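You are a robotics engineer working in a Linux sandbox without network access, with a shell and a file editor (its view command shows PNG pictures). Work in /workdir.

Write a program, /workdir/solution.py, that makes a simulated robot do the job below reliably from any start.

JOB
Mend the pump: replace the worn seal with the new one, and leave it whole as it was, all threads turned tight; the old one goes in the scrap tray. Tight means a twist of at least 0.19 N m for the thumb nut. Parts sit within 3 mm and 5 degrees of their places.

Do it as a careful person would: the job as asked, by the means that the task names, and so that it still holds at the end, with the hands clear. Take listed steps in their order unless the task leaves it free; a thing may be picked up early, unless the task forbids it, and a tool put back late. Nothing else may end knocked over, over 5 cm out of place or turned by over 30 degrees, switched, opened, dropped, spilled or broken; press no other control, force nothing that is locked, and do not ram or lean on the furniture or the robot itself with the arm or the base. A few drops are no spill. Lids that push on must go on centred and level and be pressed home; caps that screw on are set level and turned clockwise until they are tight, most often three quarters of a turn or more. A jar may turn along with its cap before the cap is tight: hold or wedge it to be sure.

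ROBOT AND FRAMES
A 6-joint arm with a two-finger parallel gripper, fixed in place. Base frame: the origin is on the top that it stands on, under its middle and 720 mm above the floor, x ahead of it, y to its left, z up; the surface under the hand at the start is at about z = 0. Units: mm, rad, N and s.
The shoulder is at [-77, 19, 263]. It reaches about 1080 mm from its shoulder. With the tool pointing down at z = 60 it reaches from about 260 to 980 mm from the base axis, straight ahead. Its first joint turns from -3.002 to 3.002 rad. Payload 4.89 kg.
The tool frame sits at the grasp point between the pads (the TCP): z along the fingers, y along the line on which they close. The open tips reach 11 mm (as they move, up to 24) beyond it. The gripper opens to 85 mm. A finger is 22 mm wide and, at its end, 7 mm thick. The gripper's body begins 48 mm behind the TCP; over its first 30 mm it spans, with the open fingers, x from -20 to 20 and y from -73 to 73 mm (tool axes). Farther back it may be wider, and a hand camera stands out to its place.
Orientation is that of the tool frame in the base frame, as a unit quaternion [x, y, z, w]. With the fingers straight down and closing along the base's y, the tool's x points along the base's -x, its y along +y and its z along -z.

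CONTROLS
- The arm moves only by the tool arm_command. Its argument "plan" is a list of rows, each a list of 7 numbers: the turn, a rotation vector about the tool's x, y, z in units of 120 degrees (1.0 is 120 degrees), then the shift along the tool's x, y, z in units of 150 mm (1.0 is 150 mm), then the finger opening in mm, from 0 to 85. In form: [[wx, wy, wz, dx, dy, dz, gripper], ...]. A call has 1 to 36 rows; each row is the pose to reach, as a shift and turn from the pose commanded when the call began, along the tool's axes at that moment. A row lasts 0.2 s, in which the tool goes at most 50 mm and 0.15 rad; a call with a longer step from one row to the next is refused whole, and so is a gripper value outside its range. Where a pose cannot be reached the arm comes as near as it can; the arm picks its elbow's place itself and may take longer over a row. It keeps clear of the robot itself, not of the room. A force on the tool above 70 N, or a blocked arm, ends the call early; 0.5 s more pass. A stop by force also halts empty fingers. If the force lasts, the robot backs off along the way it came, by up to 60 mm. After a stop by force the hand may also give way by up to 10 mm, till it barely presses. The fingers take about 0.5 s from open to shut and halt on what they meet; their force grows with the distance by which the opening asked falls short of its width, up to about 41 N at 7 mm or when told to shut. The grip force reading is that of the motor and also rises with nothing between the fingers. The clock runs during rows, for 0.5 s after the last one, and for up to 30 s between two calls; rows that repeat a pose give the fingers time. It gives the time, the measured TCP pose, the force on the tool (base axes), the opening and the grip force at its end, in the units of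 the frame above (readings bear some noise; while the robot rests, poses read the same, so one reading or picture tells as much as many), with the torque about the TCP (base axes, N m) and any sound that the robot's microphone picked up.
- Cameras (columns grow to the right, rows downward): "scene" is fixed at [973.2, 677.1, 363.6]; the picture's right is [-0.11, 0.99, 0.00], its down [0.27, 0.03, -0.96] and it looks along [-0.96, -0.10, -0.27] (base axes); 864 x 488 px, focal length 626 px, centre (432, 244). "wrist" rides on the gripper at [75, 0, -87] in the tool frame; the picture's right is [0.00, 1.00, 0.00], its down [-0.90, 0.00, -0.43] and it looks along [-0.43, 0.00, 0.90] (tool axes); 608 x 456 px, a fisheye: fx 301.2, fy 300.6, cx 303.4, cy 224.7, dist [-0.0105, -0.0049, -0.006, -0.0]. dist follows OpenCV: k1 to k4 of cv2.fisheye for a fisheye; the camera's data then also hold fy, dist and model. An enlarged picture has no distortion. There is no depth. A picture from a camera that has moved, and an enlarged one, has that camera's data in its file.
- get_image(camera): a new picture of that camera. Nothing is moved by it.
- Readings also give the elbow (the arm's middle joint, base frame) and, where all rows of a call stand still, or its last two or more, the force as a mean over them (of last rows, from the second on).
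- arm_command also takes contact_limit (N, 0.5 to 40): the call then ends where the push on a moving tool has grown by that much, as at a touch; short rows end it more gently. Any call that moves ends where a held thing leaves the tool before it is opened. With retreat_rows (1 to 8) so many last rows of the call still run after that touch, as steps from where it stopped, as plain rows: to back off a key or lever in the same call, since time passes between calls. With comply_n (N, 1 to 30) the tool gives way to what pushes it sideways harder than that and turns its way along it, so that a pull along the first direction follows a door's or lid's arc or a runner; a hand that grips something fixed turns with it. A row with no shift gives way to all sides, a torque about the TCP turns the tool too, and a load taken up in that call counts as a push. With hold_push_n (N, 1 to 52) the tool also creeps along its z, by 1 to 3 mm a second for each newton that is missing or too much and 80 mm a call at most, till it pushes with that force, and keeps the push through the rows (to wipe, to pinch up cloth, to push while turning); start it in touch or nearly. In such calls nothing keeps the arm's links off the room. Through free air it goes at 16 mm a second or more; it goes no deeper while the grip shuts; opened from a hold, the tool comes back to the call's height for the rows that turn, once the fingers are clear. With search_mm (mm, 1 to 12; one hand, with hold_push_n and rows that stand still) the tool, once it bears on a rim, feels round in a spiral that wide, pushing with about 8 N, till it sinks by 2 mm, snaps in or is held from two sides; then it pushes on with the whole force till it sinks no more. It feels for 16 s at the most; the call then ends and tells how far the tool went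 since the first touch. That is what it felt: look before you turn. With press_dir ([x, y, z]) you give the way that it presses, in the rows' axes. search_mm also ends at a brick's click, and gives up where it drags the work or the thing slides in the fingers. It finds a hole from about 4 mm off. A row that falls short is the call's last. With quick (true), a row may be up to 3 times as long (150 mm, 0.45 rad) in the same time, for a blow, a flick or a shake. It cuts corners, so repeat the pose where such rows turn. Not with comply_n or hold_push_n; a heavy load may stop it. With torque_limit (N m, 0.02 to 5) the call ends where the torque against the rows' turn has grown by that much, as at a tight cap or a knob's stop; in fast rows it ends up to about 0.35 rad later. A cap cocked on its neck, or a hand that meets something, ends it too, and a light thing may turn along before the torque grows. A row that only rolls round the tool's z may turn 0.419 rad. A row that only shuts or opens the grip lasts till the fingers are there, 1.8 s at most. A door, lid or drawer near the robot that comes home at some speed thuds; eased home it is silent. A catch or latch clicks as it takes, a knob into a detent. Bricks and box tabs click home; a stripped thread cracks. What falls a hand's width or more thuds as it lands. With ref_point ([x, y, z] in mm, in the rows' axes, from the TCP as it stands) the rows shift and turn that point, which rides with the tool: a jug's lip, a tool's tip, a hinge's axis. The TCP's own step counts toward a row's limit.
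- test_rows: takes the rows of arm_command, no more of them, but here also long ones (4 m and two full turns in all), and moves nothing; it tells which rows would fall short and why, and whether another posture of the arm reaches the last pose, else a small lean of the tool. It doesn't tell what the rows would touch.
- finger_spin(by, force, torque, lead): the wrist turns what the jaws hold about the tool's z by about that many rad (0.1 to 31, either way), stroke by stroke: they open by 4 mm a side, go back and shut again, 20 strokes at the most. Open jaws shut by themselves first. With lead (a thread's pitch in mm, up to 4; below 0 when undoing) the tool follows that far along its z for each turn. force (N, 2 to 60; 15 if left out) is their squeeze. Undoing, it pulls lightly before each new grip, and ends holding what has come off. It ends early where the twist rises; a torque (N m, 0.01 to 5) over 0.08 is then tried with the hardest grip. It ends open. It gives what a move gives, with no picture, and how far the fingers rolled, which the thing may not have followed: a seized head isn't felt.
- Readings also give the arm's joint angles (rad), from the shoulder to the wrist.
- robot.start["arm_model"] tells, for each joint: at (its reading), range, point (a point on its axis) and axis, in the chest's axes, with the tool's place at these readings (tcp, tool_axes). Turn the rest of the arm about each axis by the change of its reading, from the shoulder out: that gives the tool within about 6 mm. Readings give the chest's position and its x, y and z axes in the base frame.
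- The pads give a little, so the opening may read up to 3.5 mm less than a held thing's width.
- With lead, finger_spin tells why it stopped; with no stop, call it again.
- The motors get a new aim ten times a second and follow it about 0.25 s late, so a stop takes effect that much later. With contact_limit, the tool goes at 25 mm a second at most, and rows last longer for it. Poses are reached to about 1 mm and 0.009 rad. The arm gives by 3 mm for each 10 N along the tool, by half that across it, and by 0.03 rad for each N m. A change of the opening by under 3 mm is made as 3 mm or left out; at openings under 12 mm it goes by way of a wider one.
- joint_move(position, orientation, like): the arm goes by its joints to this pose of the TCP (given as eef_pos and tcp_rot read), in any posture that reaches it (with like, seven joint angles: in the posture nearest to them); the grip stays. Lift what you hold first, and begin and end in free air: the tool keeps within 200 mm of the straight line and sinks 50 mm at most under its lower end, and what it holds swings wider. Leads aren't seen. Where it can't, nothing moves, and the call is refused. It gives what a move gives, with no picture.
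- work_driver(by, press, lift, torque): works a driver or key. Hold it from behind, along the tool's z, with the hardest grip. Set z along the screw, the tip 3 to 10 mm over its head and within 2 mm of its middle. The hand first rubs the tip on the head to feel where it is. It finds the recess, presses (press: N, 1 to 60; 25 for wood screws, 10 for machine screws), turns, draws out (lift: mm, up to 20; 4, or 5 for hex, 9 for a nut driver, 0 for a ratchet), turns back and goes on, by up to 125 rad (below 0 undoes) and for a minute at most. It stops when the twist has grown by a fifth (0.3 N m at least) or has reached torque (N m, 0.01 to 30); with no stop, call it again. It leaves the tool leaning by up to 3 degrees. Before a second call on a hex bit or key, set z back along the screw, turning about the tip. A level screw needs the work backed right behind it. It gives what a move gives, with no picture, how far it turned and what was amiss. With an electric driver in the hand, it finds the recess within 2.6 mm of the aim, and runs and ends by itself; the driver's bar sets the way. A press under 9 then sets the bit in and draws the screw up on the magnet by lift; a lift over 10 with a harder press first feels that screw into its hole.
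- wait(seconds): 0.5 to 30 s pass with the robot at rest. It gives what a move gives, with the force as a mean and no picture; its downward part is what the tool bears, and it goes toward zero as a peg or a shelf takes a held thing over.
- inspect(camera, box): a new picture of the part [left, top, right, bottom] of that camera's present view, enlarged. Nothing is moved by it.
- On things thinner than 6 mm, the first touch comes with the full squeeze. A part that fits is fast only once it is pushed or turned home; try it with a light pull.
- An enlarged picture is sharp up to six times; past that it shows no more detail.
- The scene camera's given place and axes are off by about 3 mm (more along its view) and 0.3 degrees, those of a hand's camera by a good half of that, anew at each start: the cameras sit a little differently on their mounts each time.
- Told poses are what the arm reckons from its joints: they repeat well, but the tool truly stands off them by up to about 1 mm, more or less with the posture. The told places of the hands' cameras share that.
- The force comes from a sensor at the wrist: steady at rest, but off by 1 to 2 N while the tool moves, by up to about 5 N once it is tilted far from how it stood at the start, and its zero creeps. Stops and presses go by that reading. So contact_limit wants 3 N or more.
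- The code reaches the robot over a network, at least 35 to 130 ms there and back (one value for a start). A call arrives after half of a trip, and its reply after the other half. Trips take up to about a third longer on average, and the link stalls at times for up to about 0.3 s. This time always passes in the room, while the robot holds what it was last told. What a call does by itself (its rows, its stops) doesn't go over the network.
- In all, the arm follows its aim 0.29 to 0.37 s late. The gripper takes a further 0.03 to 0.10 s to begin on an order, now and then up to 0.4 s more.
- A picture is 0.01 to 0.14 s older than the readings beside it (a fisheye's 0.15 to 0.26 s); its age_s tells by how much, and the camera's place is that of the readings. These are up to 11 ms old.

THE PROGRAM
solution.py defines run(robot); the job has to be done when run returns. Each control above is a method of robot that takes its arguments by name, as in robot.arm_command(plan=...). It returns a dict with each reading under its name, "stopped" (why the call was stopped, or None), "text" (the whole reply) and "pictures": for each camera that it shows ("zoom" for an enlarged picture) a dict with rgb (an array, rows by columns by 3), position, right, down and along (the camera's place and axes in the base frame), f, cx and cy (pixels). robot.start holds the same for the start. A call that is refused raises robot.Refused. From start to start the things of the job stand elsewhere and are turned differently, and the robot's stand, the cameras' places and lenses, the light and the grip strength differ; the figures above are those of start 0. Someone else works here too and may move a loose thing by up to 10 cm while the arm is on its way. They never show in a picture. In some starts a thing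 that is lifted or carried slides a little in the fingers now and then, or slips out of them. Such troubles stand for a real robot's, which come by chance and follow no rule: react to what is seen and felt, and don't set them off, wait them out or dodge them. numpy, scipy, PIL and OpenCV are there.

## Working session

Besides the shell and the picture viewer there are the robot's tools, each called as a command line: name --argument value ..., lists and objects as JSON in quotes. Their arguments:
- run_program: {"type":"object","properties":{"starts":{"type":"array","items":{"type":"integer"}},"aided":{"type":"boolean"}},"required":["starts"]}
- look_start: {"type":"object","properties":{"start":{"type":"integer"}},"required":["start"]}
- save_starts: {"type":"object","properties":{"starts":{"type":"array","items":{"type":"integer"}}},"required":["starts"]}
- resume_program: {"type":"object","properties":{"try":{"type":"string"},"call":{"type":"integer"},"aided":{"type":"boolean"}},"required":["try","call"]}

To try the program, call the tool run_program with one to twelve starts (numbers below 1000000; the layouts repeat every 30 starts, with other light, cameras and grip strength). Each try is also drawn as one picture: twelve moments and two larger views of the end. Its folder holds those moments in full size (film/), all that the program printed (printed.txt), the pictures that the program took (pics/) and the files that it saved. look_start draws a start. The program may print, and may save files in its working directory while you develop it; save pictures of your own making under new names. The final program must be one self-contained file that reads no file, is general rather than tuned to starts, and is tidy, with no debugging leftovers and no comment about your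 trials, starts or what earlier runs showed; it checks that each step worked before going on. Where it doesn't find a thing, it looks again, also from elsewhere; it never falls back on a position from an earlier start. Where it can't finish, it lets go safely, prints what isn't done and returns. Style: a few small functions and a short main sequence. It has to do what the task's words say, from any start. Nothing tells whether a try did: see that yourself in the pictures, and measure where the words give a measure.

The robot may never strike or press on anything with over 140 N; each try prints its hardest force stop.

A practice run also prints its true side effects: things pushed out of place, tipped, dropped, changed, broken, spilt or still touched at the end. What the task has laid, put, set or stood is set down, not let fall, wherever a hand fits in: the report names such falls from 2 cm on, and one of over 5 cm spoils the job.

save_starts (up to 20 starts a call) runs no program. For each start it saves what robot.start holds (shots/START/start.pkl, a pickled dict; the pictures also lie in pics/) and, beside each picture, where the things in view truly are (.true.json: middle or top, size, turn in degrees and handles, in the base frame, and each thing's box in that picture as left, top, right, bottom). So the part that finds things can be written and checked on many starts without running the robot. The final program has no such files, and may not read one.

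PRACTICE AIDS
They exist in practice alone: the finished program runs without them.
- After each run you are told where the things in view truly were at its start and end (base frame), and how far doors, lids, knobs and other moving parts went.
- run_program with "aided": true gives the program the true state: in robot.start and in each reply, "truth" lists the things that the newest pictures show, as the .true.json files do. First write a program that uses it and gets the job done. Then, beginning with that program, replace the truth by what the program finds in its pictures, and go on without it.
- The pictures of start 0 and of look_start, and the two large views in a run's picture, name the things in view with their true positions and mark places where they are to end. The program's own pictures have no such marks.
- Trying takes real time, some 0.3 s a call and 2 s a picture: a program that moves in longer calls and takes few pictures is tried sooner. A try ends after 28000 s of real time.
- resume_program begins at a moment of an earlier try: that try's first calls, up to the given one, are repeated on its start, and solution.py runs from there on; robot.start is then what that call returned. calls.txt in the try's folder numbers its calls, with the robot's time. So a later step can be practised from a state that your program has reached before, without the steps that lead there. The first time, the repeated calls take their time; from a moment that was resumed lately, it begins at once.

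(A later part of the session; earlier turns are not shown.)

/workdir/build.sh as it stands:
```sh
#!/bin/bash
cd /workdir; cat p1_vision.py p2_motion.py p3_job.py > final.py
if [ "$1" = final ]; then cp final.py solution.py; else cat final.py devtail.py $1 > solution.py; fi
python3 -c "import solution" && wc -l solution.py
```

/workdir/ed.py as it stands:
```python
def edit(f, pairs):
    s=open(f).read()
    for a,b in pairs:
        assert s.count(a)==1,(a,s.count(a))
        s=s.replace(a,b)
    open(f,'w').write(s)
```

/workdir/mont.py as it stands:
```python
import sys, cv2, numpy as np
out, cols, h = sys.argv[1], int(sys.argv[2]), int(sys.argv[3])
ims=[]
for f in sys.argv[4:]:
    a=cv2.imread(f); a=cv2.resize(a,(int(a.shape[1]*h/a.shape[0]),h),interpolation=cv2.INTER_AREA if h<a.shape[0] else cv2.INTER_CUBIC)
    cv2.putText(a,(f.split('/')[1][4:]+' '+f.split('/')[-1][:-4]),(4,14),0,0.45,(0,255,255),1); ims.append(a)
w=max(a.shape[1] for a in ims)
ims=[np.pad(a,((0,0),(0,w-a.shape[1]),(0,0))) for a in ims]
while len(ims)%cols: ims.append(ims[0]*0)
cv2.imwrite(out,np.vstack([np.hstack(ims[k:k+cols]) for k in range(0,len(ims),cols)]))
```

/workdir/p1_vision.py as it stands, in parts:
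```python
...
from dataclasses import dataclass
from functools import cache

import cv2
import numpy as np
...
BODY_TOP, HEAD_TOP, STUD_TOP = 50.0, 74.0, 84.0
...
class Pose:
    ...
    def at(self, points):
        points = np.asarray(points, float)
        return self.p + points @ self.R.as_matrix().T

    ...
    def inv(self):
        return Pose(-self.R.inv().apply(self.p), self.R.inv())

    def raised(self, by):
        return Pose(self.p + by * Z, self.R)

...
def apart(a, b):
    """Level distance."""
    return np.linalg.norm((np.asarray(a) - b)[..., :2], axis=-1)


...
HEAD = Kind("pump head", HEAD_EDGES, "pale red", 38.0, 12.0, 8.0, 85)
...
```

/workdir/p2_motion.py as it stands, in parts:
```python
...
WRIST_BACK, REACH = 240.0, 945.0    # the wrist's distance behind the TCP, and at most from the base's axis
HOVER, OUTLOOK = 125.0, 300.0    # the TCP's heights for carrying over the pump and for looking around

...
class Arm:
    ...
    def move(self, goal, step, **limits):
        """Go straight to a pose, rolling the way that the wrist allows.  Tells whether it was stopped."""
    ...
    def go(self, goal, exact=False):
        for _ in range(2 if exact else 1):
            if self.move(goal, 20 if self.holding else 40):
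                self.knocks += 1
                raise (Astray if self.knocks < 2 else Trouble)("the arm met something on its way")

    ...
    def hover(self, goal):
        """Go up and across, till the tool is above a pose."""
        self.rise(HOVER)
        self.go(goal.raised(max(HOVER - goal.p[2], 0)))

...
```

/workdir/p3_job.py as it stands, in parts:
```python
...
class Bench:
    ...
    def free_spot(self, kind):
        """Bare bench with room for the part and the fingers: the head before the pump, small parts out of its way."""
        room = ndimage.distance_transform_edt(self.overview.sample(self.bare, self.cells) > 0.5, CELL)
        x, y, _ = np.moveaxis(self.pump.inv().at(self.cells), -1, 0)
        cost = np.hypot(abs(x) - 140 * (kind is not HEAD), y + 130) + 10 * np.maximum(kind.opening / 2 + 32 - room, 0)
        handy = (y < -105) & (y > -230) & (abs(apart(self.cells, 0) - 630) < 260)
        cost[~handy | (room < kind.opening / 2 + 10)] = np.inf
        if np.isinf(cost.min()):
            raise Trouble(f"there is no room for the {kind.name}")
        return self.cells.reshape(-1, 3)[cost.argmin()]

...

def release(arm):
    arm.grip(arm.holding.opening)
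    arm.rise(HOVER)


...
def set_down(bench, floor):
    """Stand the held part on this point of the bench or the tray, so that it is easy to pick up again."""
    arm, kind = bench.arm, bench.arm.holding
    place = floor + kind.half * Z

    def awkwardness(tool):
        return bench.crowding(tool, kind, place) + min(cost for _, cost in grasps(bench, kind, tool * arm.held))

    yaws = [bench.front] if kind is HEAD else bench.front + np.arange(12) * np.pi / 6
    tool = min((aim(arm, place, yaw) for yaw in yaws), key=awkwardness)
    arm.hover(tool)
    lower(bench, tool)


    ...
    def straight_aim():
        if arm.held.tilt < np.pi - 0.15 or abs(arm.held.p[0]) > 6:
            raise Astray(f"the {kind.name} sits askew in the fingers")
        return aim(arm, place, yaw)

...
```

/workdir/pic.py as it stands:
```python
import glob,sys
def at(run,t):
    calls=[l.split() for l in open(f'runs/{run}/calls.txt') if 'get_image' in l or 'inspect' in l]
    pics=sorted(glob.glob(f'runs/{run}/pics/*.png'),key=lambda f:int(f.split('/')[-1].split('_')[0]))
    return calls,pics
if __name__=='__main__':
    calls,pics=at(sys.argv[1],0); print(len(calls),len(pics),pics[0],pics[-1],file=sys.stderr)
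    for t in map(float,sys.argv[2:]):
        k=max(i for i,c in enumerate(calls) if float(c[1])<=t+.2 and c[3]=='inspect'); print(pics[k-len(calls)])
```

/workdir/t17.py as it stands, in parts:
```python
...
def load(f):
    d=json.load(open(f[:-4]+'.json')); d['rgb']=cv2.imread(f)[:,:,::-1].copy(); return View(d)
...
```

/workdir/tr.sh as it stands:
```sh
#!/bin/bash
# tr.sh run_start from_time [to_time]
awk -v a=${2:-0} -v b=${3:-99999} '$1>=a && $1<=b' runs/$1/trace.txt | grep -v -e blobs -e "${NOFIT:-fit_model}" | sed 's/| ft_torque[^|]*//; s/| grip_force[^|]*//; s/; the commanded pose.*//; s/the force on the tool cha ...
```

View /workdir/runs/043_start155/film.png

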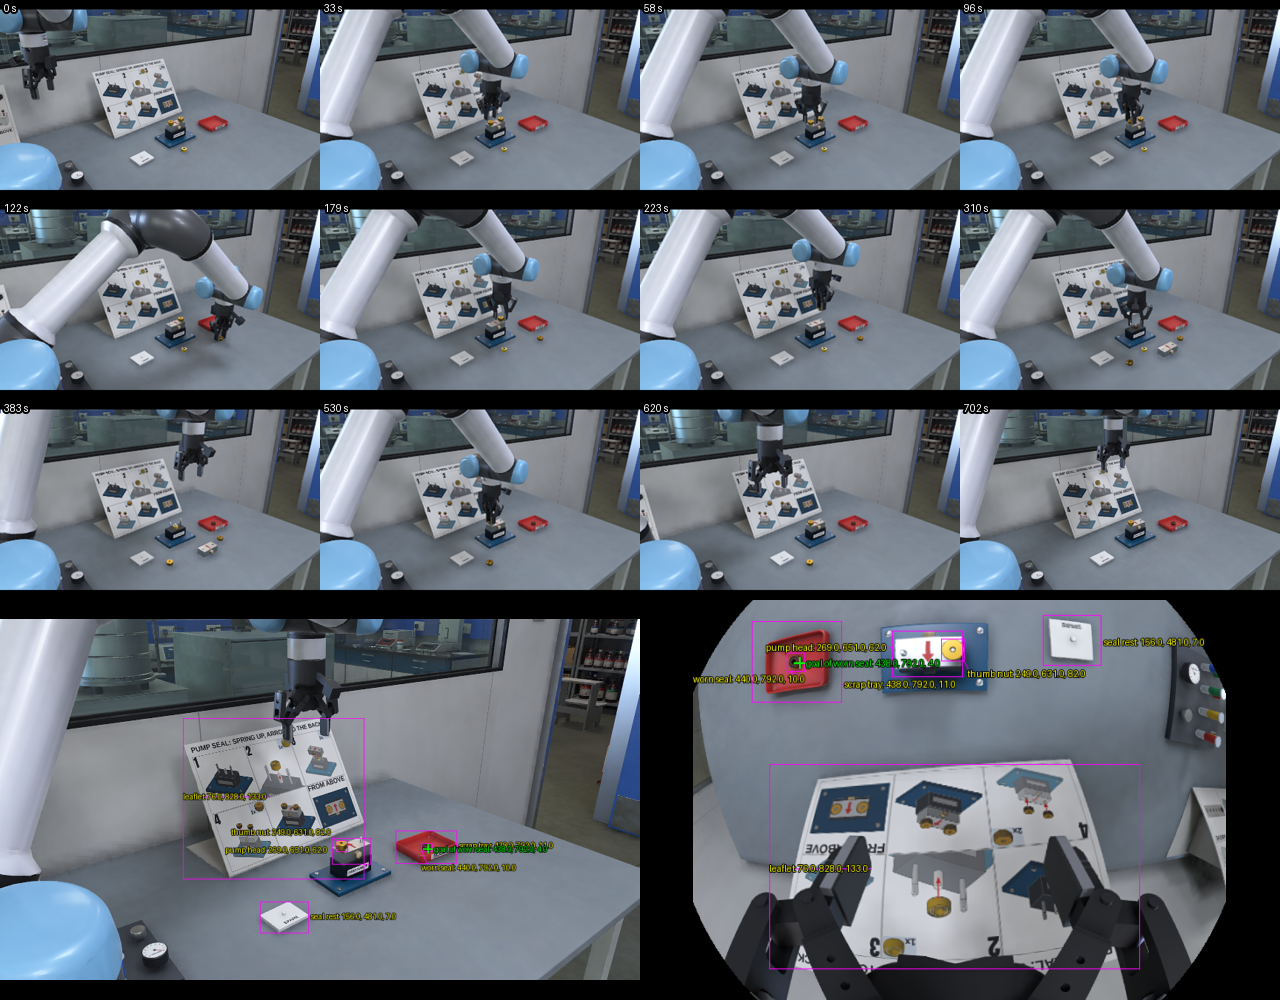

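```bash
cd /workdir && python3 - <<'E'
import json,glob
seen={}
for f in glob.glob('shots/*/pics/*.true.json')[:40]+glob.glob('shots/*/*.true.json')[:40]:
    d=json.load(open(f)); d=d if isinstance(d,list) else d.get('things',d)
    for t in d: seen.setdefault(t['name'],t)
for k,t in seen.items(): print(k,{a:b for a,b in t.items() if a in('centre','size','top')})
E
grep -n "lift(\|hover(" p?_*.py
```

```text
new seal {'centre': [128.0, 553.0, 6.0], 'size': [22.0, 22.0, 11.0]}
pump head {'centre': [233.0, 615.0, 62.0], 'size': [76.0, 52.0, 24.0]}
thumb nut {'centre': [214.0, 595.0, 82.0], 'size': [25.0, 25.0, 15.0]}
scrap {'top': [403.0, 757.0, 4.0], 'size': [114.0, 84.0]}
leaflet {'centre': [98.0, 781.0, 133.0], 'size': [420.0, 193.0, 265.0]}
seal rest {'centre': [120.0, 445.0, 7.0], 'size': [70.0, 60.0, 14.0]}
scrap tray {'centre': [403.0, 757.0, 11.0], 'size': [120.0, 90.0, 22.0]}
vacuum gauge {'centre': [54.0, 380.0, 27.0], 'size': [40.0, 40.0, 37.0]}
blue cartridge {'centre': [31.0, 315.0, 46.0], 'size': [21.0, 21.0, 73.0]}
red cartridge {'centre': [-208.0, 342.0, 46.0], 'size': [21.0, 21.0, 73.0]}
bleed screw {'centre': [-144.0, 366.0, 23.0], 'size': [25.0, 25.0, 30.0]}
yellow cartridge {'centre': [-175.0, 310.0, 46.0], 'size': [21.0, 21.0, 73.0]}
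yellow stopcock {'centre': [-245.0, 301.0, 23.0], 'size': [13.0, 18.0, 28.0]}
green cartridge {'centre': [-143.0, 277.0, 46.0], 'size': [21.0, 21.0, 73.0]}
blue stopcock {'centre': [-212.0, 269.0, 23.0], 'size': [13.0, 18.0, 28.0]}
fittings holder {'centre': [-159.0, 293.0, 8.0], 'size': [170.0, 190.0, 16.0]}
red stopcock {'centre': [-180.0, 236.0, 23.0], 'size': [13.0, 18.0, 28.0]}
p2_motion.py:84:    def hover(self, goal):
p3_job.py:249:    arm.hover(tool)
p3_job.py:260:def lift(arm, height=38):
p3_job.py:324:    arm.hover(tool)
p3_job.py:355:        arm.hover(down(bench.tray + HOVER * Z, bench.front))
p3_job.py:380:        arm.hover(straight_aim())
p3_job.py:389:        lift(arm)
p3_job.py:415:    arm.hover(down(stud + HOVER * Z, bench.front))
p3_job.py:469:    lift(arm, 38 if part.p[2] > BODY_TOP else 20)
p3_job.py:552:            lift(arm)
```

```bash
cd /workdir && python3 - <<'E'
from ed import edit
edit('p1_vision.py',[('from functools import cache\n','from functools import cache\nfrom itertools import groupby\n')])
edit('p2_motion.py',[("HOVER, OUTLOOK = 125.0, 300.0    # the TCP's heights for carrying over the pump and for looking around",
"LOW, HOVER, OUTLOOK = 60.0, 125.0, 300.0    # the TCP's heights: over the bench, over the pump, looking around")])
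edit('p3_job.py',[
('''        cost = np.hypot(abs(x) - 140 * (kind is not HEAD), y + 130) + 10 * np.maximum(kind.opening / 2 + 32 - room, 0)
''','''        aside = 0 if kind is HEAD else np.copysign(140, self.pump.inv().at(self.arm.pose.p)[0])
        cost = np.hypot(x - aside, y + 130) + 10 * np.maximum(kind.opening / 2 + 32 - room, 0)
'''),
('''def lift(arm, height=38):
    """Draw the gripped part up off whatever it sits on."""
    if arm.move(arm.pose.raised(height), step=5, contact_limit=20):
''','''def lift(arm, height=HOVER):
    """Draw the gripped part up off whatever it sits on."""
    if arm.move(arm.pose.raised(max(height - arm.pose.p[2], 8)), step=5, contact_limit=20):
'''),
('''    lift(arm, 38 if part.p[2] > BODY_TOP else 20)''','''    lift(arm, HOVER if part.p[2] > BODY_TOP else LOW)'''),
('''def release(arm):''','''def carry(bench, goal):
    """Take the held part to above a pose, keeping low where the bench is open and the hand is upright."""
    arm = bench.arm

    def height(point):
        near = apart(bench.studs, point).min() < arm.holding.radius + 55 or bench.pump.inv().at(point)[1] > 40
        return HOVER if near or min(arm.pose.tilt, goal.tilt) < 2.5 else LOW

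    for z, leg in [(z, list(leg)) for z, leg in groupby(np.linspace(arm.pose.p, goal.p, 100), height)]:
        if abs(arm.pose.p[2] - z) > 3:
            arm.go(arm.pose.raised(z - arm.pose.p[2]))
        arm.go(Pose(np.append(leg[-1][:2], z), goal.R))


def release(arm):'''),
('''key=awkwardness)
    arm.hover(tool)''','''key=awkwardness)
    carry(bench, tool)'''),
('''        arm.hover(straight_aim())''','''        carry(bench, straight_aim())''')])
E
./build.sh; awk 'length>120 {print FILENAME": "FNR": "$0}' p?_*.py
```

```text
1105 solution.py
```

```bash
cd /workdir && python3 - <<'E'
from ed import edit
edit('p3_job.py',[('''    lift(arm, HOVER if part.p[2] > BODY_TOP else LOW)''','''    lift(arm, HOVER if part.p[2] > BODY_TOP else arm.pose.p[2] + 20)''')])
E
./build.sh
```

```text
1105 solution.py
```

run_program --starts '[166,167,168,169,170,171,172,173,174,175,176,177]'

```text
start 166: the program ran to its end; ended at 745 s after 435 calls; force stops 0; side effects: none; picture: runs/044_start166/film.png
truly, at the start (base frame, mm): new seal middle [203.0, 537.0, 6.0], turned -4.0 degrees; pump head middle [269.0, 651.0, 62.0], turned 45.0 degrees; thumb nut middle [249.0, 631.0, 82.0], turned 45.0 degrees; thumb nut middle [289.0, 670.0, 82.0], turned 45.0 degrees; scrap top [438.0, 792.0, 4.0], turned 42.0 degrees; seal rest middle [156.0, 481.0, 7.0], turned 49.0 degrees; leaflet middle [129.0, 816.0, 133.0], turned 45.0 degrees; bleed screw middle [-73.0, 366.0, 23.0], turned 45.0 degrees; vacuum gauge middle [-16.0, 309.0, 27.0], turned 45.0 degrees; red cartridge middle [-137.0, 342.0, 46.0], turned 45.0 degrees; yellow cartridge middle [-105.0, 310.0, 46.0], turned 45.0 degrees; green cartridge middle [-72.0, 277.0, 46.0], turned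 45.0 degrees; blue cartridge middle [-40.0, 245.0, 46.0], turned 45.0 degrees
truly, at the end (base frame, mm): pump head middle [269.0, 651.0, 62.0], turned 45.0 degrees; thumb nut middle [249.0, 631.0, 82.0], turned -28.0 degrees; thumb nut middle [289.0, 670.0, 82.0], turned 109.0 degrees; worn seal middle [439.0, 791.0, 10.0], turned 0.0 degrees; scrap top [438.0, 792.0, 4.0], turned 42.0 degrees; leaflet middle [129.0, 816.0, 133.0], turned 45.0 degrees; seal rest middle [156.0, 481.0, 7.0], turned 49.0 degrees; scrap tray middle [438.0, 792.0, 11.0], turned 42.0 degrees
The pump is mended.

start 167: the program ran to its end; ended at 777 s after 449 calls; force stops 0; side effects: none; picture: runs/044_start167/film.png
truly, at the start (base frame, mm): new seal middle [224.0, 545.0, 6.0], turned 44.0 degrees; pump head middle [233.0, 686.0, 62.0], turned 45.0 degrees; thumb nut middle [214.0, 666.0, 82.0], turned 45.0 degrees; thumb nut middle [253.0, 706.0, 82.0], turned 45.0 degrees; scrap top [403.0, 827.0, 4.0], turned 42.0 degrees
truly, at the end (base frame, mm): pump head middle [234.0, 686.0, 62.0], turned 45.0 degrees; thumb nut middle [214.0, 666.0, 82.0], turned -14.0 degrees; thumb nut middle [253.0, 706.0, 82.0], turned 45.0 degrees; worn seal middle [405.0, 828.0, 10.0], turned 90.0 degrees; scrap top [403.0, 827.0, 4.0], turned 42.0 degrees; leaflet middle [30.0, 790.0, 133.0], turned 56.0 degrees; seal rest middle [120.0, 516.0, 7.0], turned 49.0 degrees; scrap tray middle [403.0, 827.0, 11.0], turned 42.0 degrees
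Trying again: the fingers met something beside the pump head.
The pump is mended.

start 168: the program ran to its end; ended at 747 s after 432 calls; force stops 0; side effects: none; picture: runs/044_start168/film.png
truly, at the start (base frame, mm): new seal middle [382.0, 533.0, 6.0], turned 6.0 degrees; pump head middle [198.0, 580.0, 62.0], turned 45.0 degrees; thumb nut middle [178.0, 560.0, 82.0], turned 45.0 degrees; thumb nut middle [218.0, 600.0, 82.0], turned 45.0 degrees; scrap top [368.0, 721.0, 4.0], turned 42.0 degrees; seal rest middle [85.0, 410.0, 7.0], turned 49.0 degrees; scrap tray middle [368.0, 721.0, 11.0], turned 42.0 degrees
truly, at the end (base frame, mm): pump head middle [198.0, 580.0, 62.0], turned 45.0 degrees; thumb nut middle [178.0, 560.0, 82.0], turned 2.0 degrees; thumb nut middle [218.0, 600.0, 82.0], turned 1.0 degrees; worn seal middle [369.0, 722.0, 10.0], turned 90.0 degrees; scrap top [368.0, 721.0, 4.0], turned 42.0 degrees; leaflet middle [-64.0, 681.0, 133.0], turned 41.0 degrees; seal rest middle [85.0, 410.0, 7.0], turned 49.0 degrees; scrap tray middle [368.0, 721.0, 11.0], turned 42.0 degrees
The pump is mended.

start 169: the program ran to its end; ended at 742 s after 434 calls; force stops 0; side effects: none; picture: runs/044_start169/film.png
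truly, at the start (base frame, mm): new seal middle [363.0, -491.0, 6.0], turned -99.0 degrees; pump head middle [270.0, -600.0, 62.0], turned -90.0 degrees; thumb nut middle [270.0, -572.0, 82.0], turned -90.0 degrees; thumb nut middle [270.0, -628.0, 82.0], turned -90.0 degrees; scrap top [250.0, -820.0, 4.0], turned -93.0 degrees; red cartridge middle [339.0, -95.0, 46.0], turned -90.0 degrees; bleed screw middle [310.0, -157.0, 23.0], turned -90.0 degrees; yellow cartridge middle [293.0, -95.0, 46.0], turned -90.0 degrees; leaflet middle [520.0, -638.0, 133.0], turned -90.0 degrees; yellow stopcock middle [336.0, -40.0, 23.0], turned -90.0 degrees; vacuum gauge middle [230.0, -157.0, 27.0], turned -90.0 degrees; green cartridge middle [247.0, -95.0, 46.0], turned -90.0 degrees
truly, at the end (base frame, mm): pump head middle [270.0, -600.0, 62.0], turned -90.0 degrees; thumb nut middle [270.0, -572.0, 82.0], turned -148.0 degrees; thumb nut middle [270.0, -628.0, 82.0], turned -58.0 degrees; worn seal middle [249.0, -821.0, 10.0], turned -45.0 degrees; scrap top [250.0, -820.0, 4.0], turned -93.0 degrees; leaflet middle [520.0, -638.0, 133.0], turned -90.0 degrees; seal rest middle [230.0, -400.0, 7.0], turned -86.0 degrees; scrap tray middle [250.0, -820.0, 11.0], turned -93.0 degrees
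The pump is mended.

start 170: the program ran to its end; ended at 781 s after 434 calls; force stops 0; side effects: none; picture: runs/044_start170/film.png
truly, at the start (base frame, mm): new seal middle [358.0, 480.0, 6.0], turned -18.0 degrees; pump head middle [233.0, 615.0, 62.0], turned 45.0 degrees; thumb nut middle [214.0, 595.0, 82.0], turned 45.0 degrees; thumb nut middle [253.0, 635.0, 82.0], turned 45.0 degrees; scrap top [403.0, 757.0, 4.0], turned 42.0 degrees; leaflet middle [59.0, 769.0, 133.0], turned 35.0 degrees; seal rest middle [120.0, 445.0, 7.0], turned 49.0 degrees
truly, at the end (base frame, mm): pump head middle [233.0, 615.0, 62.0], turned 44.0 degrees; thumb nut middle [214.0, 595.0, 82.0], turned -16.0 degrees; thumb nut middle [253.0, 635.0, 82.0], turned 53.0 degrees; worn seal middle [405.0, 758.0, 10.0], turned 0.0 degrees; scrap top [403.0, 757.0, 4.0], turned 42.0 degrees; leaflet middle [59.0, 769.0, 133.0], turned 35.0 degrees; seal rest middle [120.0, 445.0, 7.0], turned 49.0 degrees; scrap tray middle [403.0, 757.0, 11.0], turned 42.0 degrees
The pump is mended.

start 171: the program ran to its end; ended at 794 s after 462 calls; force stops 0; side effects: none; picture: runs/044_start171/film.png
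truly, at the start (base frame, mm): new seal middle [248.0, 532.0, 11.0], turned 36.0 degrees; pump head middle [304.0, 757.0, 62.0], turned 45.0 degrees; thumb nut middle [284.0, 737.0, 82.0], turned 45.0 degrees; thumb nut middle [324.0, 776.0, 82.0], turned 45.0 degrees; scrap top [474.0, 898.0, 4.0], turned 42.0 degrees
truly, at the end (base frame, mm): pump head middle [304.0, 757.0, 62.0], turned 45.0 degrees; thumb nut middle [284.0, 737.0, 82.0], turned -31.0 degrees; thumb nut middle [324.0, 776.0, 82.0], turned 22.0 degrees; worn seal middle [473.0, 900.0, 10.0], turned 29.0 degrees; scrap top [473.0, 898.0, 4.0], turned 42.0 degrees; leaflet middle [163.0, 937.0, 133.0], turned 36.0 degrees; seal rest middle [274.0, 567.0, 7.0], turned 76.0 degrees; scrap tray middle [473.0, 898.0, 11.0], turned 42.0 degrees
Trying again: the pump head is not in the fingers.
Trying again: the new seal sits askew in the fingers.
The pump is mended.

start 172: the program ran to its end; ended at 735 s after 434 calls; force stops 0; side effects: none; picture: runs/044_start172/film.png
truly, at the start (base frame, mm): new seal middle [323.0, 767.0, 6.0], turned 58.0 degrees; pump head middle [269.0, 651.0, 62.0], turned 45.0 degrees; thumb nut middle [249.0, 631.0, 82.0], turned 45.0 degrees; thumb nut middle [289.0, 670.0, 82.0], turned 45.0 degrees; scrap top [438.0, 792.0, 4.0], turned 42.0 degrees; seal rest middle [156.0, 481.0, 7.0], turned 49.0 degrees; vacuum gauge middle [-16.0, 309.0, 27.0], turned 45.0 degrees; bleed screw middle [-73.0, 366.0, 23.0], turned 45.0 degrees; blue cartridge middle [-40.0, 245.0, 46.0], turned 45.0 degrees; green cartridge middle [-72.0, 277.0, 46.0], turned 45.0 degrees; yellow cartridge middle [-105.0, 310.0, 46.0], turned 45.0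 degrees; red cartridge middle [-137.0, 342.0, 46.0], turned 45.0 degrees; fittings holder middle [-88.0, 293.0, 8.0], turned 45.0 degrees; green stopcock middle [-77.0, 204.0, 23.0], turned 45.0 degrees; red stopcock middle [-109.0, 236.0, 23.0], turned 45.0 degrees; blue stopcock middle [-142.0, 269.0, 23.0], turned 45.0 degrees
truly, at the end (base frame, mm): pump head middle [269.0, 651.0, 62.0], turned 45.0 degrees; thumb nut middle [249.0, 631.0, 82.0], turned -29.0 degrees; thumb nut middle [289.0, 670.0, 82.0], turned 31.0 degrees; worn seal middle [440.0, 792.0, 10.0], turned 0.0 degrees; scrap top [438.0, 792.0, 4.0], turned 42.0 degrees; leaflet middle [77.0, 820.0, 133.0], turned 42.0 degrees; seal rest middle [156.0, 481.0, 7.0], turned 49.0 degrees; scrap tray middle [438.0, 792.0, 11.0], turned 42.0 degrees
The pump is mended.

start 173: the program ran to its end; ended at 733 s after 437 calls; force stops 0; side effects: none; picture: runs/044_start173/film.png
truly, at the start (base frame, mm): new seal middle [497.0, 662.0, 6.0], turned 102.0 degrees; pump head middle [339.0, 721.0, 62.0], turned 45.0 degrees; thumb nut middle [320.0, 701.0, 82.0], turned 45.0 degrees; thumb nut middle [359.0, 741.0, 82.0], turned 45.0 degrees; scrap top [509.0, 863.0, 4.0], turned 42.0 degrees
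truly, at the end (base frame, mm): pump head middle [339.0, 721.0, 62.0], turned 45.0 degrees; thumb nut middle [320.0, 701.0, 82.0], turned -3.0 degrees; thumb nut middle [359.0, 741.0, 82.0], turned 44.0 degrees; worn seal middle [509.0, 866.0, 10.0], turned 27.0 degrees; scrap top [509.0, 863.0, 4.0], turned 42.0 degrees; leaflet middle [199.0, 939.0, 133.0], turned 48.0 degrees; seal rest middle [226.0, 552.0, 7.0], turned 49.0 degrees; scrap tray middle [509.0, 863.0, 11.0], turned 42.0 degrees
The pump is mended.

start 174: the program ran to its end; ended at 788 s after 434 calls; force stops 0; side effects: none; picture: runs/044_start174/film.png
truly, at the start (base frame, mm): new seal middle [438.0, 585.0, 6.0], turned 175.0 degrees; pump head middle [233.0, 615.0, 62.0], turned 45.0 degrees; thumb nut middle [214.0, 595.0, 82.0], turned 45.0 degrees; thumb nut middle [253.0, 635.0, 82.0], turned 45.0 degrees; scrap top [403.0, 757.0, 4.0], turned 42.0 degrees; seal rest middle [120.0, 445.0, 7.0], turned 49.0 degrees; vacuum gauge middle [-52.0, 274.0, 27.0], turned 45.0 degrees; bleed screw middle [-108.0, 330.0, 23.0], turned 45.0 degrees; green cartridge middle [-107.0, 242.0, 46.0], turned 45.0 degrees; yellow cartridge middle [-140.0, 274.0, 46.0], turned 45.0 degrees; blue cartridge middle [-75.0, 209.0, 46.0], turned 45.0 degrees; red cartridge middle [-173.0, 307.0, 46.0], turned 45.0 degrees; fittings holder middle [-124.0, 258.0, 8.0], turned 45.0 degrees; leaflet middle [86.0, 778.0, 133.0], turned 64.0 degrees; red stopcock middle [-144.0, 201.0, 23.0], turned 45.0 degrees; blue stopcock middle [-177.0, 234.0, 23.0], turned 45.0 degrees
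truly, at the end (base frame, mm): pump head middle [233.0, 615.0, 62.0], turned 46.0 degrees; thumb nut middle [214.0, 595.0, 82.0], turned -9.0 degrees; thumb nut middle [253.0, 635.0, 82.0], turned 62.0 degrees; worn seal middle [404.0, 757.0, 10.0], turned 90.0 degrees; scrap top [403.0, 757.0, 4.0], turned 42.0 degrees; leaflet middle [86.0, 778.0, 133.0], turned 64.0 degrees; seal rest middle [120.0, 445.0, 7.0], turned 49.0 degrees; scrap tray middle [403.0, 757.0, 11.0], turned 42.0 degrees
The pump is mended.

start 175: the program ran to its end; ended at 779 s after 448 calls; force stops 0; side effects: none; picture: runs/044_start175/film.png
truly, at the start (base frame, mm): new seal middle [214.0, 543.0, 6.0], turned -123.0 degrees; pump head middle [233.0, 686.0, 62.0], turned 45.0 degrees; thumb nut middle [214.0, 666.0, 82.0], turned 45.0 degrees; thumb nut middle [253.0, 706.0, 82.0], turned 45.0 degrees; scrap top [403.0, 827.0, 4.0], turned 42.0 degrees; seal rest middle [120.0, 516.0, 7.0], turned 49.0 degrees; leaflet middle [98.0, 918.0, 133.0], turned 46.0 degrees
truly, at the end (base frame, mm): pump head middle [234.0, 686.0, 62.0], turned 45.0 degrees; thumb nut middle [214.0, 666.0, 82.0], turned -18.0 degrees; thumb nut middle [253.0, 706.0, 82.0], turned 52.0 degrees; worn seal middle [404.0, 829.0, 10.0], turned 90.0 degrees; scrap top [403.0, 827.0, 4.0], turned 42.0 degrees; leaflet middle [98.0, 918.0, 133.0], turned 46.0 degrees; seal rest middle [120.0, 516.0, 7.0], turned 49.0 degrees; scrap tray middle [403.0, 827.0, 11.0], turned 42.0 degrees
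Trying again: the thumb nut is not in the fingers.
Trying again: the pump head is not in the fingers.
The pump is mended.

start 176: the program ran to its end; ended at 783 s after 439 calls; force stops 0; side effects: none; picture: runs/044_start176/film.png
truly, at the start (base frame, mm): new seal middle [284.0, 652.0, 6.0], turned 3.0 degrees; pump head middle [163.0, 615.0, 62.0], turned 45.0 degrees; thumb nut middle [143.0, 595.0, 82.0], turned 45.0 degrees; thumb nut middle [182.0, 635.0, 82.0], turned 45.0 degrees; scrap top [332.0, 757.0, 4.0], turned 42.0 degrees; seal rest middle [50.0, 445.0, 7.0], turned 49.0 degrees; scrap tray middle [332.0, 757.0, 11.0], turned 42.0 degrees; leaflet middle [19.0, 800.0, 133.0], turned 42.0 degrees
truly, at the end (base frame, mm): pump head middle [162.0, 615.0, 62.0], turned 45.0 degrees; thumb nut middle [143.0, 595.0, 82.0], turned -18.0 degrees; thumb nut middle [182.0, 635.0, 82.0], turned 56.0 degrees; worn seal middle [336.0, 754.0, 10.0], turned 129.0 degrees; scrap top [332.0, 757.0, 4.0], turned 42.0 degrees; leaflet middle [19.0, 800.0, 133.0], turned 42.0 degrees; seal rest middle [50.0, 445.0, 7.0], turned 49.0 degrees; scrap tray middle [332.0, 757.0, 11.0], turned 42.0 degrees
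The pump is mended.

start 177: the program ran to its end; ended at 747 s after 437 calls; force stops 0; side effects: none; picture: runs/044_start177/film.png
truly, at the start (base frame, mm): new seal middle [228.0, -566.0, 6.0], turned 151.0 degrees; pump head middle [320.0, -550.0, 62.0], turned -90.0 degrees; thumb nut middle [320.0, -522.0, 82.0], turned -90.0 degrees; thumb nut middle [320.0, -578.0, 82.0], turned -90.0 degrees; scrap top [300.0, -770.0, 4.0], turned -93.0 degrees; seal rest middle [280.0, -350.0, 7.0], turned -86.0 degrees
truly, at the end (base frame, mm): pump head middle [320.0, -550.0, 62.0], turned -90.0 degrees; thumb nut middle [320.0, -522.0, 82.0], turned -141.0 degrees; thumb nut middle [320.0, -578.0, 82.0], turned -59.0 degrees; worn seal middle [297.0, -771.0, 10.0], turned -135.0 degrees; scrap top [300.0, -770.0, 4.0], turned -93.0 degrees; leaflet middle [585.0, -649.0, 133.0], turned -90.0 degrees; seal rest middle [280.0, -350.0, 7.0], turned -86.0 degrees; scrap tray middle [300.0, -770.0, 11.0], turned -93.0 degrees
The pump is mended.
```

```bash
cd /workdir && mkdir -p good044 && cp p?_*.py good044/; python3 slips.py 044; for r in runs/04[134]_start*; do echo -n "${r#runs/}: "; awk '/ zero /{z=$4} /final_twist/{printf "%s %.2f  ", $(NF-2), $NF-z}' $r/trace.txt; grep -h " seat " $r/trace.txt | sed 's/.*err//' | tr -d '\n' | cut -c1-120; echo; done; grep -h "search\|felt" runs/04[134]_start*/trace.txt | cut -c1-330 | head -20
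```

```text
044_start171  281.2 +10.2 pump head [   0. -130.   61.] -> [   7. -128.   14.] d   7 t0.8
044_start175  116.1 +10.8 thumb nut [-147. -145.   61.] -> [-147. -148.    6.] d   4 t0.8
044_start175  422.2 + 4.7 pump head [   1. -129.   61.] -> [   6. -127.   13.] d   5 t0.8
12
041_start142: True 0.38  True 0.38   [ 0.4  0.3 -0.6] [ 0.4 -0.3  0.6] [ 0.2 -0.1  0.1] [-0.3  0.1  0.2]

041_start143: True 0.32  True 0.33   [ 0.3  0.2 -0.9] [-0.2  0.3  0.4] [ 0.1 -0.2 -0.1] [0.1 0.2 0.1]

041_start144: True 0.33  True 0.31   [ 0.1 -0.2 -0.5] [ 0.4 -0.1  0.3] [ 0.4 -0.3  0. ] [ 0.1 -0.  -0.1]

041_start145: True 0.31  True 0.35   [-0.2  0.1 -0.8] [-0.1  0.6  0.3] [ 0.2 -0.1 -0.1] [-0.1 -0.   0. ]

041_start146: True 0.35  True 0.36   [ 0.   0.  -0.5] [-0.   0.2  0.3]462.9 c215 seat RAISED the thumb nut sits askew in the fingers497.4 c229 seat RAISED t

041_start147:  [ 0.2 -0.1 -0.4]440.2 c191 seat RAISED the pump head is not in the fingers472.0 c202 seat RAISED the pump head sits ask

041_start148: True 0.37  True 0.32   [ 0.3  0.2 -0.4] [-0.3  0.7 -2.1] [0.3 0.1 0.2] [ 0.2 -0.1 -0.3]

041_start149: True 0.34  True 0.32   [-0.2  0.2 -0.5] [-0.3 -0.3 -2. ] [-0.1 -0.4  0.5] [-0.2  0.   0. ]

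041_start150: True 0.33  True 0.33   [ 0.4  0.  -0.4] [-0.1 -0.2  0.6] [0.3 0.1 0.1] [ 0.4 -0.   0.3]

041_start151: True 0.37  True 0.32   [ 0.2  0.4 -0.6] [-0.2 -0.1  0.2] [0.3 0.  0.2]612.3 c279 seat RAISED the thumb nut sits askew in the fingers647.4 c293

041_start152: True 0.32  True 0.38   [ 0.5  0.2 -0.4] [0.1 0.6 0. ] [ 0.3  0.1 -0.3] [ 0.2 -0.1 -0.2]

041_start153: True 0.38  True 0.37   [ 0.1  0.2 -0.4] [-0.4 -0.5  0.3] [-0.  -0.1  0.1] [-0.1 -0.1  0.1]

043_start154: True 0.39  True 0.40   [-0.2 -0.  -0.7] [0.1 0.3 0.4] [-0.1 -0.2  0.3] [-0.2 -0.2  0.1]

043_start155: True 0.34   [ 0.3  0.2 -1. ]419.6 c194 seat RAISED the pump head is not in the fingers [0.2 0.5 0.1] [ 0.  -0.1  0. ]640.5 c299 sea

043_start156: True 0.32  True 0.31   [0.5 0.4 3.3] [-0.1  0.1  0.2] [ 0.1  0.1 -0. ] [-0.1  0.2 -0.2]

043_start157: True 0.31  True 0.38   [ 0.1  0.3 -0.3] [0.1 0.2 0.3] [0.2 0.  0.4] [ 0.2 -0.1  0.1]

043_start158: True 0.38  True 0.38   [ 0.6 -0.3 -0.8] [-1.4 -1.1 -0.2] [-0.2 -0.3  0.1] [ 0.1 -0.4 -0.1]

043_start159: True 0.44  True 0.35   [ 0.3  0.5 -0.6] [0.2 0.4 0.3] [ 0. -0.  0.] [ 0.2 -0.  -0.1]

043_start160: True 0.43  True 0.31   [ 0.2  0.  -0.7] [ 0.  -0.3  0.5] [0.3 0.1 0.1] [ 0.1  0.4 -0.3]

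043_start161: True 0.32  True 0.33   [ 0.2  0.6 -1.1] [ 0.3 -0.4  0.3] [-0.2  0.  -0.2] [-0.2 -0.2 -0.1]

043_start162: True 0.36  True 0.33   [ 0.6 -0.4 -0.6] [-0.4  0.1  0.1] [0.4 0.1 0.2] [ 0.5 -0.2  0.3]

043_start163: True 0.39  True 0.38   [ 0.5  0.  -0.5] [-0.4 -0.1  0.4] [-0.  -0.1  0.2] [-0.2 -0.1 -0.2]

043_start164: True 0.32  True 0.36   [ 0.4  0.6 -1. ]462.2 c218 seat RAISED the pump head is not in the fingers488.0 c228 seat RAISED the pump head sits ask

043_start165: True 0.33  True 0.32   [ 0.1  0.7 -0.9] [0.  0.1 0.3] [-0.1  0.3  0.1] [-0.3  0.3 -0.3]

044_start166: True 0.36  True 0.40   [ 0.2  0.1 -0.6] [0.2 0.1 0.4] [ 0.4 -0.  -0.1] [0.3 0.1 0.1]

044_start167: True 0.35  True 0.33   [-0.   0.4 -0.4] [ 0.2 -0.   0.2] [ 0.  -0.2 -0.4] [ 0.  -0.2 -0.1]

044_start168: True 0.33  True 0.31   [-0.1  0.1 -1.1] [-0.1 -0.2  0.3] [-0.   0.1 -0. ] [-0.1  0.1 -0.1]

044_start169: True 0.39  True 0.35   [ 0.  -0.1 -0.8] [-0.5  0.   0.1] [-0.4  0.1  0.1] [ 0.1  0.1 -0.2]

044_start170: True 0.36  True 0.35   [ 0.2  0.  -0.6] [-0.3 -0.6 -0.7] [-0.  -0.3 -0.1] [-0.2  0.   0.1]

044_start171: True 0.32  True 0.37  373.4 c175 seat RAISED the new seal sits askew in the fingers [ 0.1 -0.1 -0.3] [0.  0.3 0.6] [-0.2 -0.2  0. ] [ 0.  -0.2

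044_start172: True 0.36  True 0.39   [ 0.1  0.3 -0.8] [-0.1 -0.   0.3] [ 0.3 -0.3  0.3] [ 0.3 -0.1 -0.3]

044_start173: True 0.31  True 0.31   [-0.  -0.2 -0.7] [ 0.2 -0.1 -0.1] [ 0.1 -0.2 -0.6] [ 0.2  0.  -0. ]

044_start174: True 0.36  True 0.38   [ 0.2  0.2 -0.7] [-0.9  0.5 -2.6] [ 0.  -0.3 -0.3] [-0.  -0.3 -0.2]

044_start175: True 0.34  True 0.30   [-0.4  0.1 -0.5]424.3 c198 seat RAISED the pump head is not in the fingers [ 0.7 -0.2  0.1] [ 0.3 -0.1  0.1] [ 0.1 -0.4

044_start176: True 0.41  True 0.37   [ 0.3  0.5 -0.7] [-0.3 -0.1  0.1] [0.2 0.3 0.3] [-0.   0.1  0.1]

044_start177: True 0.38  True 0.38   [ 0.4 -0.1 -0.4] [-0.2 -0.2  0.4] [ 0.1 -0.1  0.1] [ 0.3 -0.2  0.3]
```

```bash
cd /workdir && ./tr.sh 044_start171 250 520 | cut -c1-170; ./tr.sh 044_start167 395 470 | cut -c1-170
```

```text
258.5 c123 find  pump head [303.4 757.   62. ] -> <[303.2 757.1  64.4] y45.2 t0.3> 
258.5 c123 choose_grasp  pump head <[303.2 757.1  64.4] y45.2 t0.3> -> <[303.2 757.1  72.4] y-44.8 t180.0> 
271.0 c127 grip_on  pump head <[303.2 757.1  64.4] y45.2 t0.3> -> None 
275.2 c129 look_in_hand -> None lean -0.0 w 76.1
281.2 c132    ! eef_pos: [395.9, 665.5, 60.7] | ft_force: [-0.2, 0.5, 0.6] | w: 16.1 | stopped in row 4: the held thing left the tool
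282.7 c133 set_down RAISED the pump head is not in the fingers
292.8 c138 find  pump head [395.8 665.4  12. ] -> <[399.3 671.5  13.7] y40.4 t0.8> 
292.8 c138 bring  pump head [303.4 757.   62. ]   -> [399.3 671.5  13.7] 
302.5 c142 find  worn seal [303.4 757.   55.5] -> <[304.2 757.2  56. ] y0.5 t0.4> 
305.5 c143 spot_tray   -> [472.2 901.4   4. ] 
305.5 c143 choose_grasp  worn seal <[304.2 757.2  56. ] y0.5 t0.4> -> <[304.2 757.2  76. ] y-89.8 t180.0> 
314.4 c147 grip_on  worn seal <[304.2 757.2  56. ] y0.5 t0.4> -> None 
318.3 c149 look_in_hand -> None lean -0.4 w 21.1
322.6 c150 spot_tray   -> [471.9 901.1   4. ] 
332.0 c154    ! eef_pos: [468.9, 895.3, 31.2] | ft_force: [0.8, -0.2, 0.4] | w: 21.1 | stopped in row 16: touch
334.6 c156 set_down  [471.9 901.1   4. ] -> None 
343.4 c161 find  worn seal [471.7 899.6   5.5] -> <[473.1 901.8   9.2] y-0.7 t0.7> 
346.0 c162 spot_tray   -> [471.7 902.    4. ] 
346.0 c162 bring  worn seal [303.4 757.   55.5]   -> [473.1 901.8   9.2] 
358.2 c169 find  new seal None -> <[248.7 533.4   8.2] y-3.4 t43.1> 
358.2 c169 choose_grasp  new seal <[248.7 533.4  11.1] y-3.4 t43.1> -> <[247.1 526.7  28.3] y-103.3 t158.4> 
370.6 c173 grip_on  new seal <[248.7 533.4  11.1] y-3.4 t43.1> -> None 
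373.4 c175 look_in_hand -> None lean -18.7 w 22.1
373.4 c175 seat RAISED the new seal sits askew in the fingers
383.5 c179    ! eef_pos: [322.5, 485.3, 26.5] | ft_force: [0.1, -1.6, 0.9] | w: 22.1 | stopped in row 14: touch
386.3 c181 set_down  [327.2 479.9  -0. ] -> None 
396.3 c186 find  new seal [326.  480.4   5.5] -> <[325.2 480.5   4.8] y-0.8 t0.6> 
396.3 c186 choose_grasp  new seal <[325.2 480.5   5.6] y-0.8 t0.6> -> <[325.2 480.5  25.6] y-44.8 t180.0> 
409.0 c190 grip_on  new seal <[325.2 480.5   5.6] y-0.8 t0.6> -> None 
411.8 c192 look_in_hand -> None lean -0.0 w 22.1
421.6 c197 look_in_hand -> None lean 0.1 w 22.1
428.4 c200    ! eef_pos: [303.6, 756.8, 76.0] | ft_force: [-0.8, 0.3, 1.4] | w: 22.1 | stopped in row 15: touch
428.4 c200 seat  [303.4 757.   55.5] -2.35 66.00 -> None err [ 0.1 -0.1 -0.3]
439.4 c206 find  new seal [303.4 756.4  55.5] -> <[304.6 756.7  57. ] y-0.1 t0.3> 
439.4 c206 bring  new seal None   -> [304.6 756.7  57. ] 
449.6 c210 find  pump head [399.3 671.5  13.7] -> <[399.6 671.8  13.4] y40.4 t0.8> 
449.6 c210 choose_grasp  pump head <[399.6 671.8  13.4] y40.4 t0.8> -> <[399.6 671.8  21.4] y-49.6 t180.0> 
464.1 c214 grip_on  pump head <[399.6 671.8  13.4] y40.4 t0.8> -> None 
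466.9 c216 look_in_hand -> None lean -0.5 w 76.1
474.4 c221 look_in_hand -> None lean -0.4 w 76.1
483.0 c225    ! eef_pos: [303.6, 757.4, 71.6] | ft_force: [-1.0, 0.2, -2.5] | w: 76.1 | stopped in row 3: touch
483.0 c225 seat  [303.4 757.   62. ] -0.78 84.00 -> None err [0.  0.3 0.6]
494.7 c231 find  pump head [303.5 756.8  62. ] -> <[304.9 757.7  64. ] y45.2 t1.1> 
494.7 c231 bring  pump head [399.3 671.5  13.7]   -> [304.9 757.7  64. ] 
505.1 c235 find  thumb nut [358.9 544.    7.3] -> <[359.4 544.2   7.4] y-0.9 t0.9> 
505.1 c235 choose_grasp  thumb nut <[359.4 544.2   7.6] y-0.9 t0.9> -> <[359.4 544.2  27.1] y15.2 t180.0> 
518.6 c239 grip_on  thumb nut <[359.4 544.2   7.6] y-0.9 t0.9> -> None 
402.5 c192 find  pump head [327.2 596.7  13.2] -> <[326.7 596.3  13.2] y44.9 t0.7> 
402.5 c192 choose_grasp  pump head <[326.7 596.3  13.2] y44.9 t0.7> -> <[326.7 596.3  21.2] y-45.1 t180.0> 
413.9 c195    ! eef_pos: [327.0, 595.5, 34.5] | ft_force: [0.0, 0.6, 1.0] | w: 85.1 | stopped in row 8: touch
413.9 c195 grip_on RAISED the fingers met something beside the pump head
428.2 c201 find  pump head [327.  595.5  12. ] -> <[268.1 567.   13.9] y47.0 t0.6> 
428.2 c201 choose_grasp  pump head <[268.1 567.   13.9] y47.0 t0.6> -> <[268.1 567.   21.9] y-43.0 t180.0> 
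442.6 c205 grip_on  pump head <[268.1 567.   13.9] y47.0 t0.6> -> None 
445.5 c207 look_in_hand -> None lean -0.5 w 75.9
452.8 c212 look_in_hand -> None lean -0.5 w 75.9
461.4 c216    ! eef_pos: [232.7, 686.7, 71.5] | ft_force: [0.0, 0.5, -2.4] | w: 75.9 | stopped in row 3: touch
461.4 c216 seat  [233.1 685.7  62. ] -0.78 84.00 -> None err [ 0.2 -0.   0.2]
```

```bash
cd /workdir && NOFIT=zzz ./tr.sh 043_start156 385 470 | cut -c1-200 | head -40; python3 pic.py 043_start156 425 445
```

```text
388.5 c172 spot_tray   -> [403.8 828.    4. ] 
395.8 c175    ! eef_pos: [405.5, 826.3, 29.7] | ft_force: [0.6, -0.7, 0.8] | w: 21.1 | stopped in row 17: touch
398.8 c177 set_down  [403.8 828.    4. ] -> None 
404.9 c180 fit_model -> (<[404.9 826.7   6.2] y-2.1 t1.2> 0.79) 
408.2 c182 fit_model -> (<[404.5 826.5   7.9] y-0.0 t0.5> 0.80) 
408.2 c182 find  worn seal [405.5 826.8   5.5] -> <[404.5 826.5   7.9] y-0.0 t0.5> 
411.5 c183 spot_tray   -> [401.9 827.4   4. ] 
411.5 c183 bring  worn seal [233.7 685.8  55.5]   -> [404.5 826.5   7.9] 
414.3 c185 fit_model -> (<[139.9 707.4   3.8] y-0.4 t0.6> 0.91) 
418.5 c187 fit_model -> (<[141.  707.7   5.4] y-0.4 t0.8> 0.82) 
418.5 c187 find  new seal None -> <[141.  707.7   5.4] y-0.4 t0.8> 
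418.5 c187 choose_grasp  new seal <[141.  707.7   5.6] y-0.4 t0.8> -> <[141.  707.7  25.6] y-45.0 t180.0> 
431.0 c191 grip_on  new seal <[141.  707.7   5.6] y-0.4 t0.8> -> None 
433.9 c193 fit_model -> (<[-1.6 -0.1 21. ] y-44.7 t179.5> 0.91) 
433.9 c193 look_in_hand -> None lean 0.3 w 21.6
441.2 c196 fit_model -> (<[-2.1 -0.1 21.7] y-44.7 t179.6> 0.81) 
441.2 c196 look_in_hand -> None lean -0.4 w 21.6
447.6 c199    ! eef_pos: [232.7, 684.9, 80.5] | ft_force: [1.9, 0.1, -0.2] | w: 21.6 | stopped in row 11: touch
447.6 c199 seat  [233.7 685.8  55.5] -2.36 66.00 -> None err [0.5 0.4 3.3]
454.9 c203 fit_model -> (<[235.  684.3  57.1] y-0.7 t0.2> 0.78) 
459.0 c205 fit_model -> (<[233.4 684.6  57.6] y-0.5 t0.6> 0.74) 
459.0 c205 fit_model -> (<[229.4 682.   63.2] y-12.6 t61.7> 0.42) 
459.0 c205 find  new seal [231.7 684.5  55.5] -> <[233.4 684.6  57.6] y-0.5 t0.6> 
459.0 c205 bring  new seal None   -> [233.4 684.6  57.6] 
464.3 c207 fit_model -> (<[326.2 592.7  13.1] y45.4 t1.0> 0.94) 
469.9 c209 fit_model -> (<[325.6 592.1  13.5] y45.3 t0.7> 0.89) 
469.9 c209 find  pump head [325.9 592.8  13.7] -> <[325.6 592.1  13.5] y45.3 t0.7> 
469.9 c209 choose_grasp  pump head <[325.6 592.1  13.5] y45.3 t0.7> -> <[325.6 592.1  21.5] y-44.7 t180.0> 
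runs/043_start156/pics/270_zoom.png
runs/043_start156/pics/283_zoom.png79 81 runs/043_start156/pics/000_scene.png runs/043_start156/pics/496_zoom.png
```

```bash
cd /workdir && python3 mont.py /tmp/m.png 4 330 $(python3 pic.py 043_start156 441 454.9 459 2>/dev/null) $(python3 pic.py 041_start147 404.2 2>/dev/null); grep -A3 " 00 -> None err\|66.00 -> None" runs/04[134]_start*/trace.txt | grep -o "fit_model -> (<\[[^]]*\]" | awk '{print $NF}' | tr -d ']' | tr '\n' ' '; echo; grep -h -B1 "bring  new seal" runs/04[134]_start*/trace.txt | grep find | sed 's/.*-> <\[//; s/\].*//' | awk '{printf "%s ", $3}'
```

```text
57.4 59.2  55.9 57.7 58.3 57.9 57.6 61.1 56.3 56.6 61.5   58.7 57.3 58.4 57.8 56.9 56.3 58.6 57.6 56.9  56.8 51.4 56.8 56.5 57.5 61.4 56.2 56.3 57.9 57.2 60.9 56.7 56.5 61.1 56.7 57.1 60.3 57.1 57.6 63.2 56.8 56.5 60.5 57.8 57.7 62.7 58.1 58.2 61.8 57.7 57.5 61.3 56.4 57.4 59.9 57.7 56.9  57.3 56.4  56.5 57.1 60.2  58.2 61.6 57.1 57.4 60.6 56.7 59.9 56.3 56.8 57.7 60.7 56.5 59.1 57.2 56.6 56.7 57.4  61.1 56.7   57.9 57.1   56.9 60.8 57.6 57.3  56.7  59.7 57.9 57.7 61.7 
58. 57.7 57.6 56.6 58.7 57.8 56.3 56.9 56.8 57.5 56.3 57.2 56.5 57.1 57.6 56.5 57.7 58.2 57.5 57.4 56.9 56.4 57.1 58.2 57.4 56.3 57.7 57.2 56.7 57. 57. 57.1 56.9 57.3 57. 57.7 
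```

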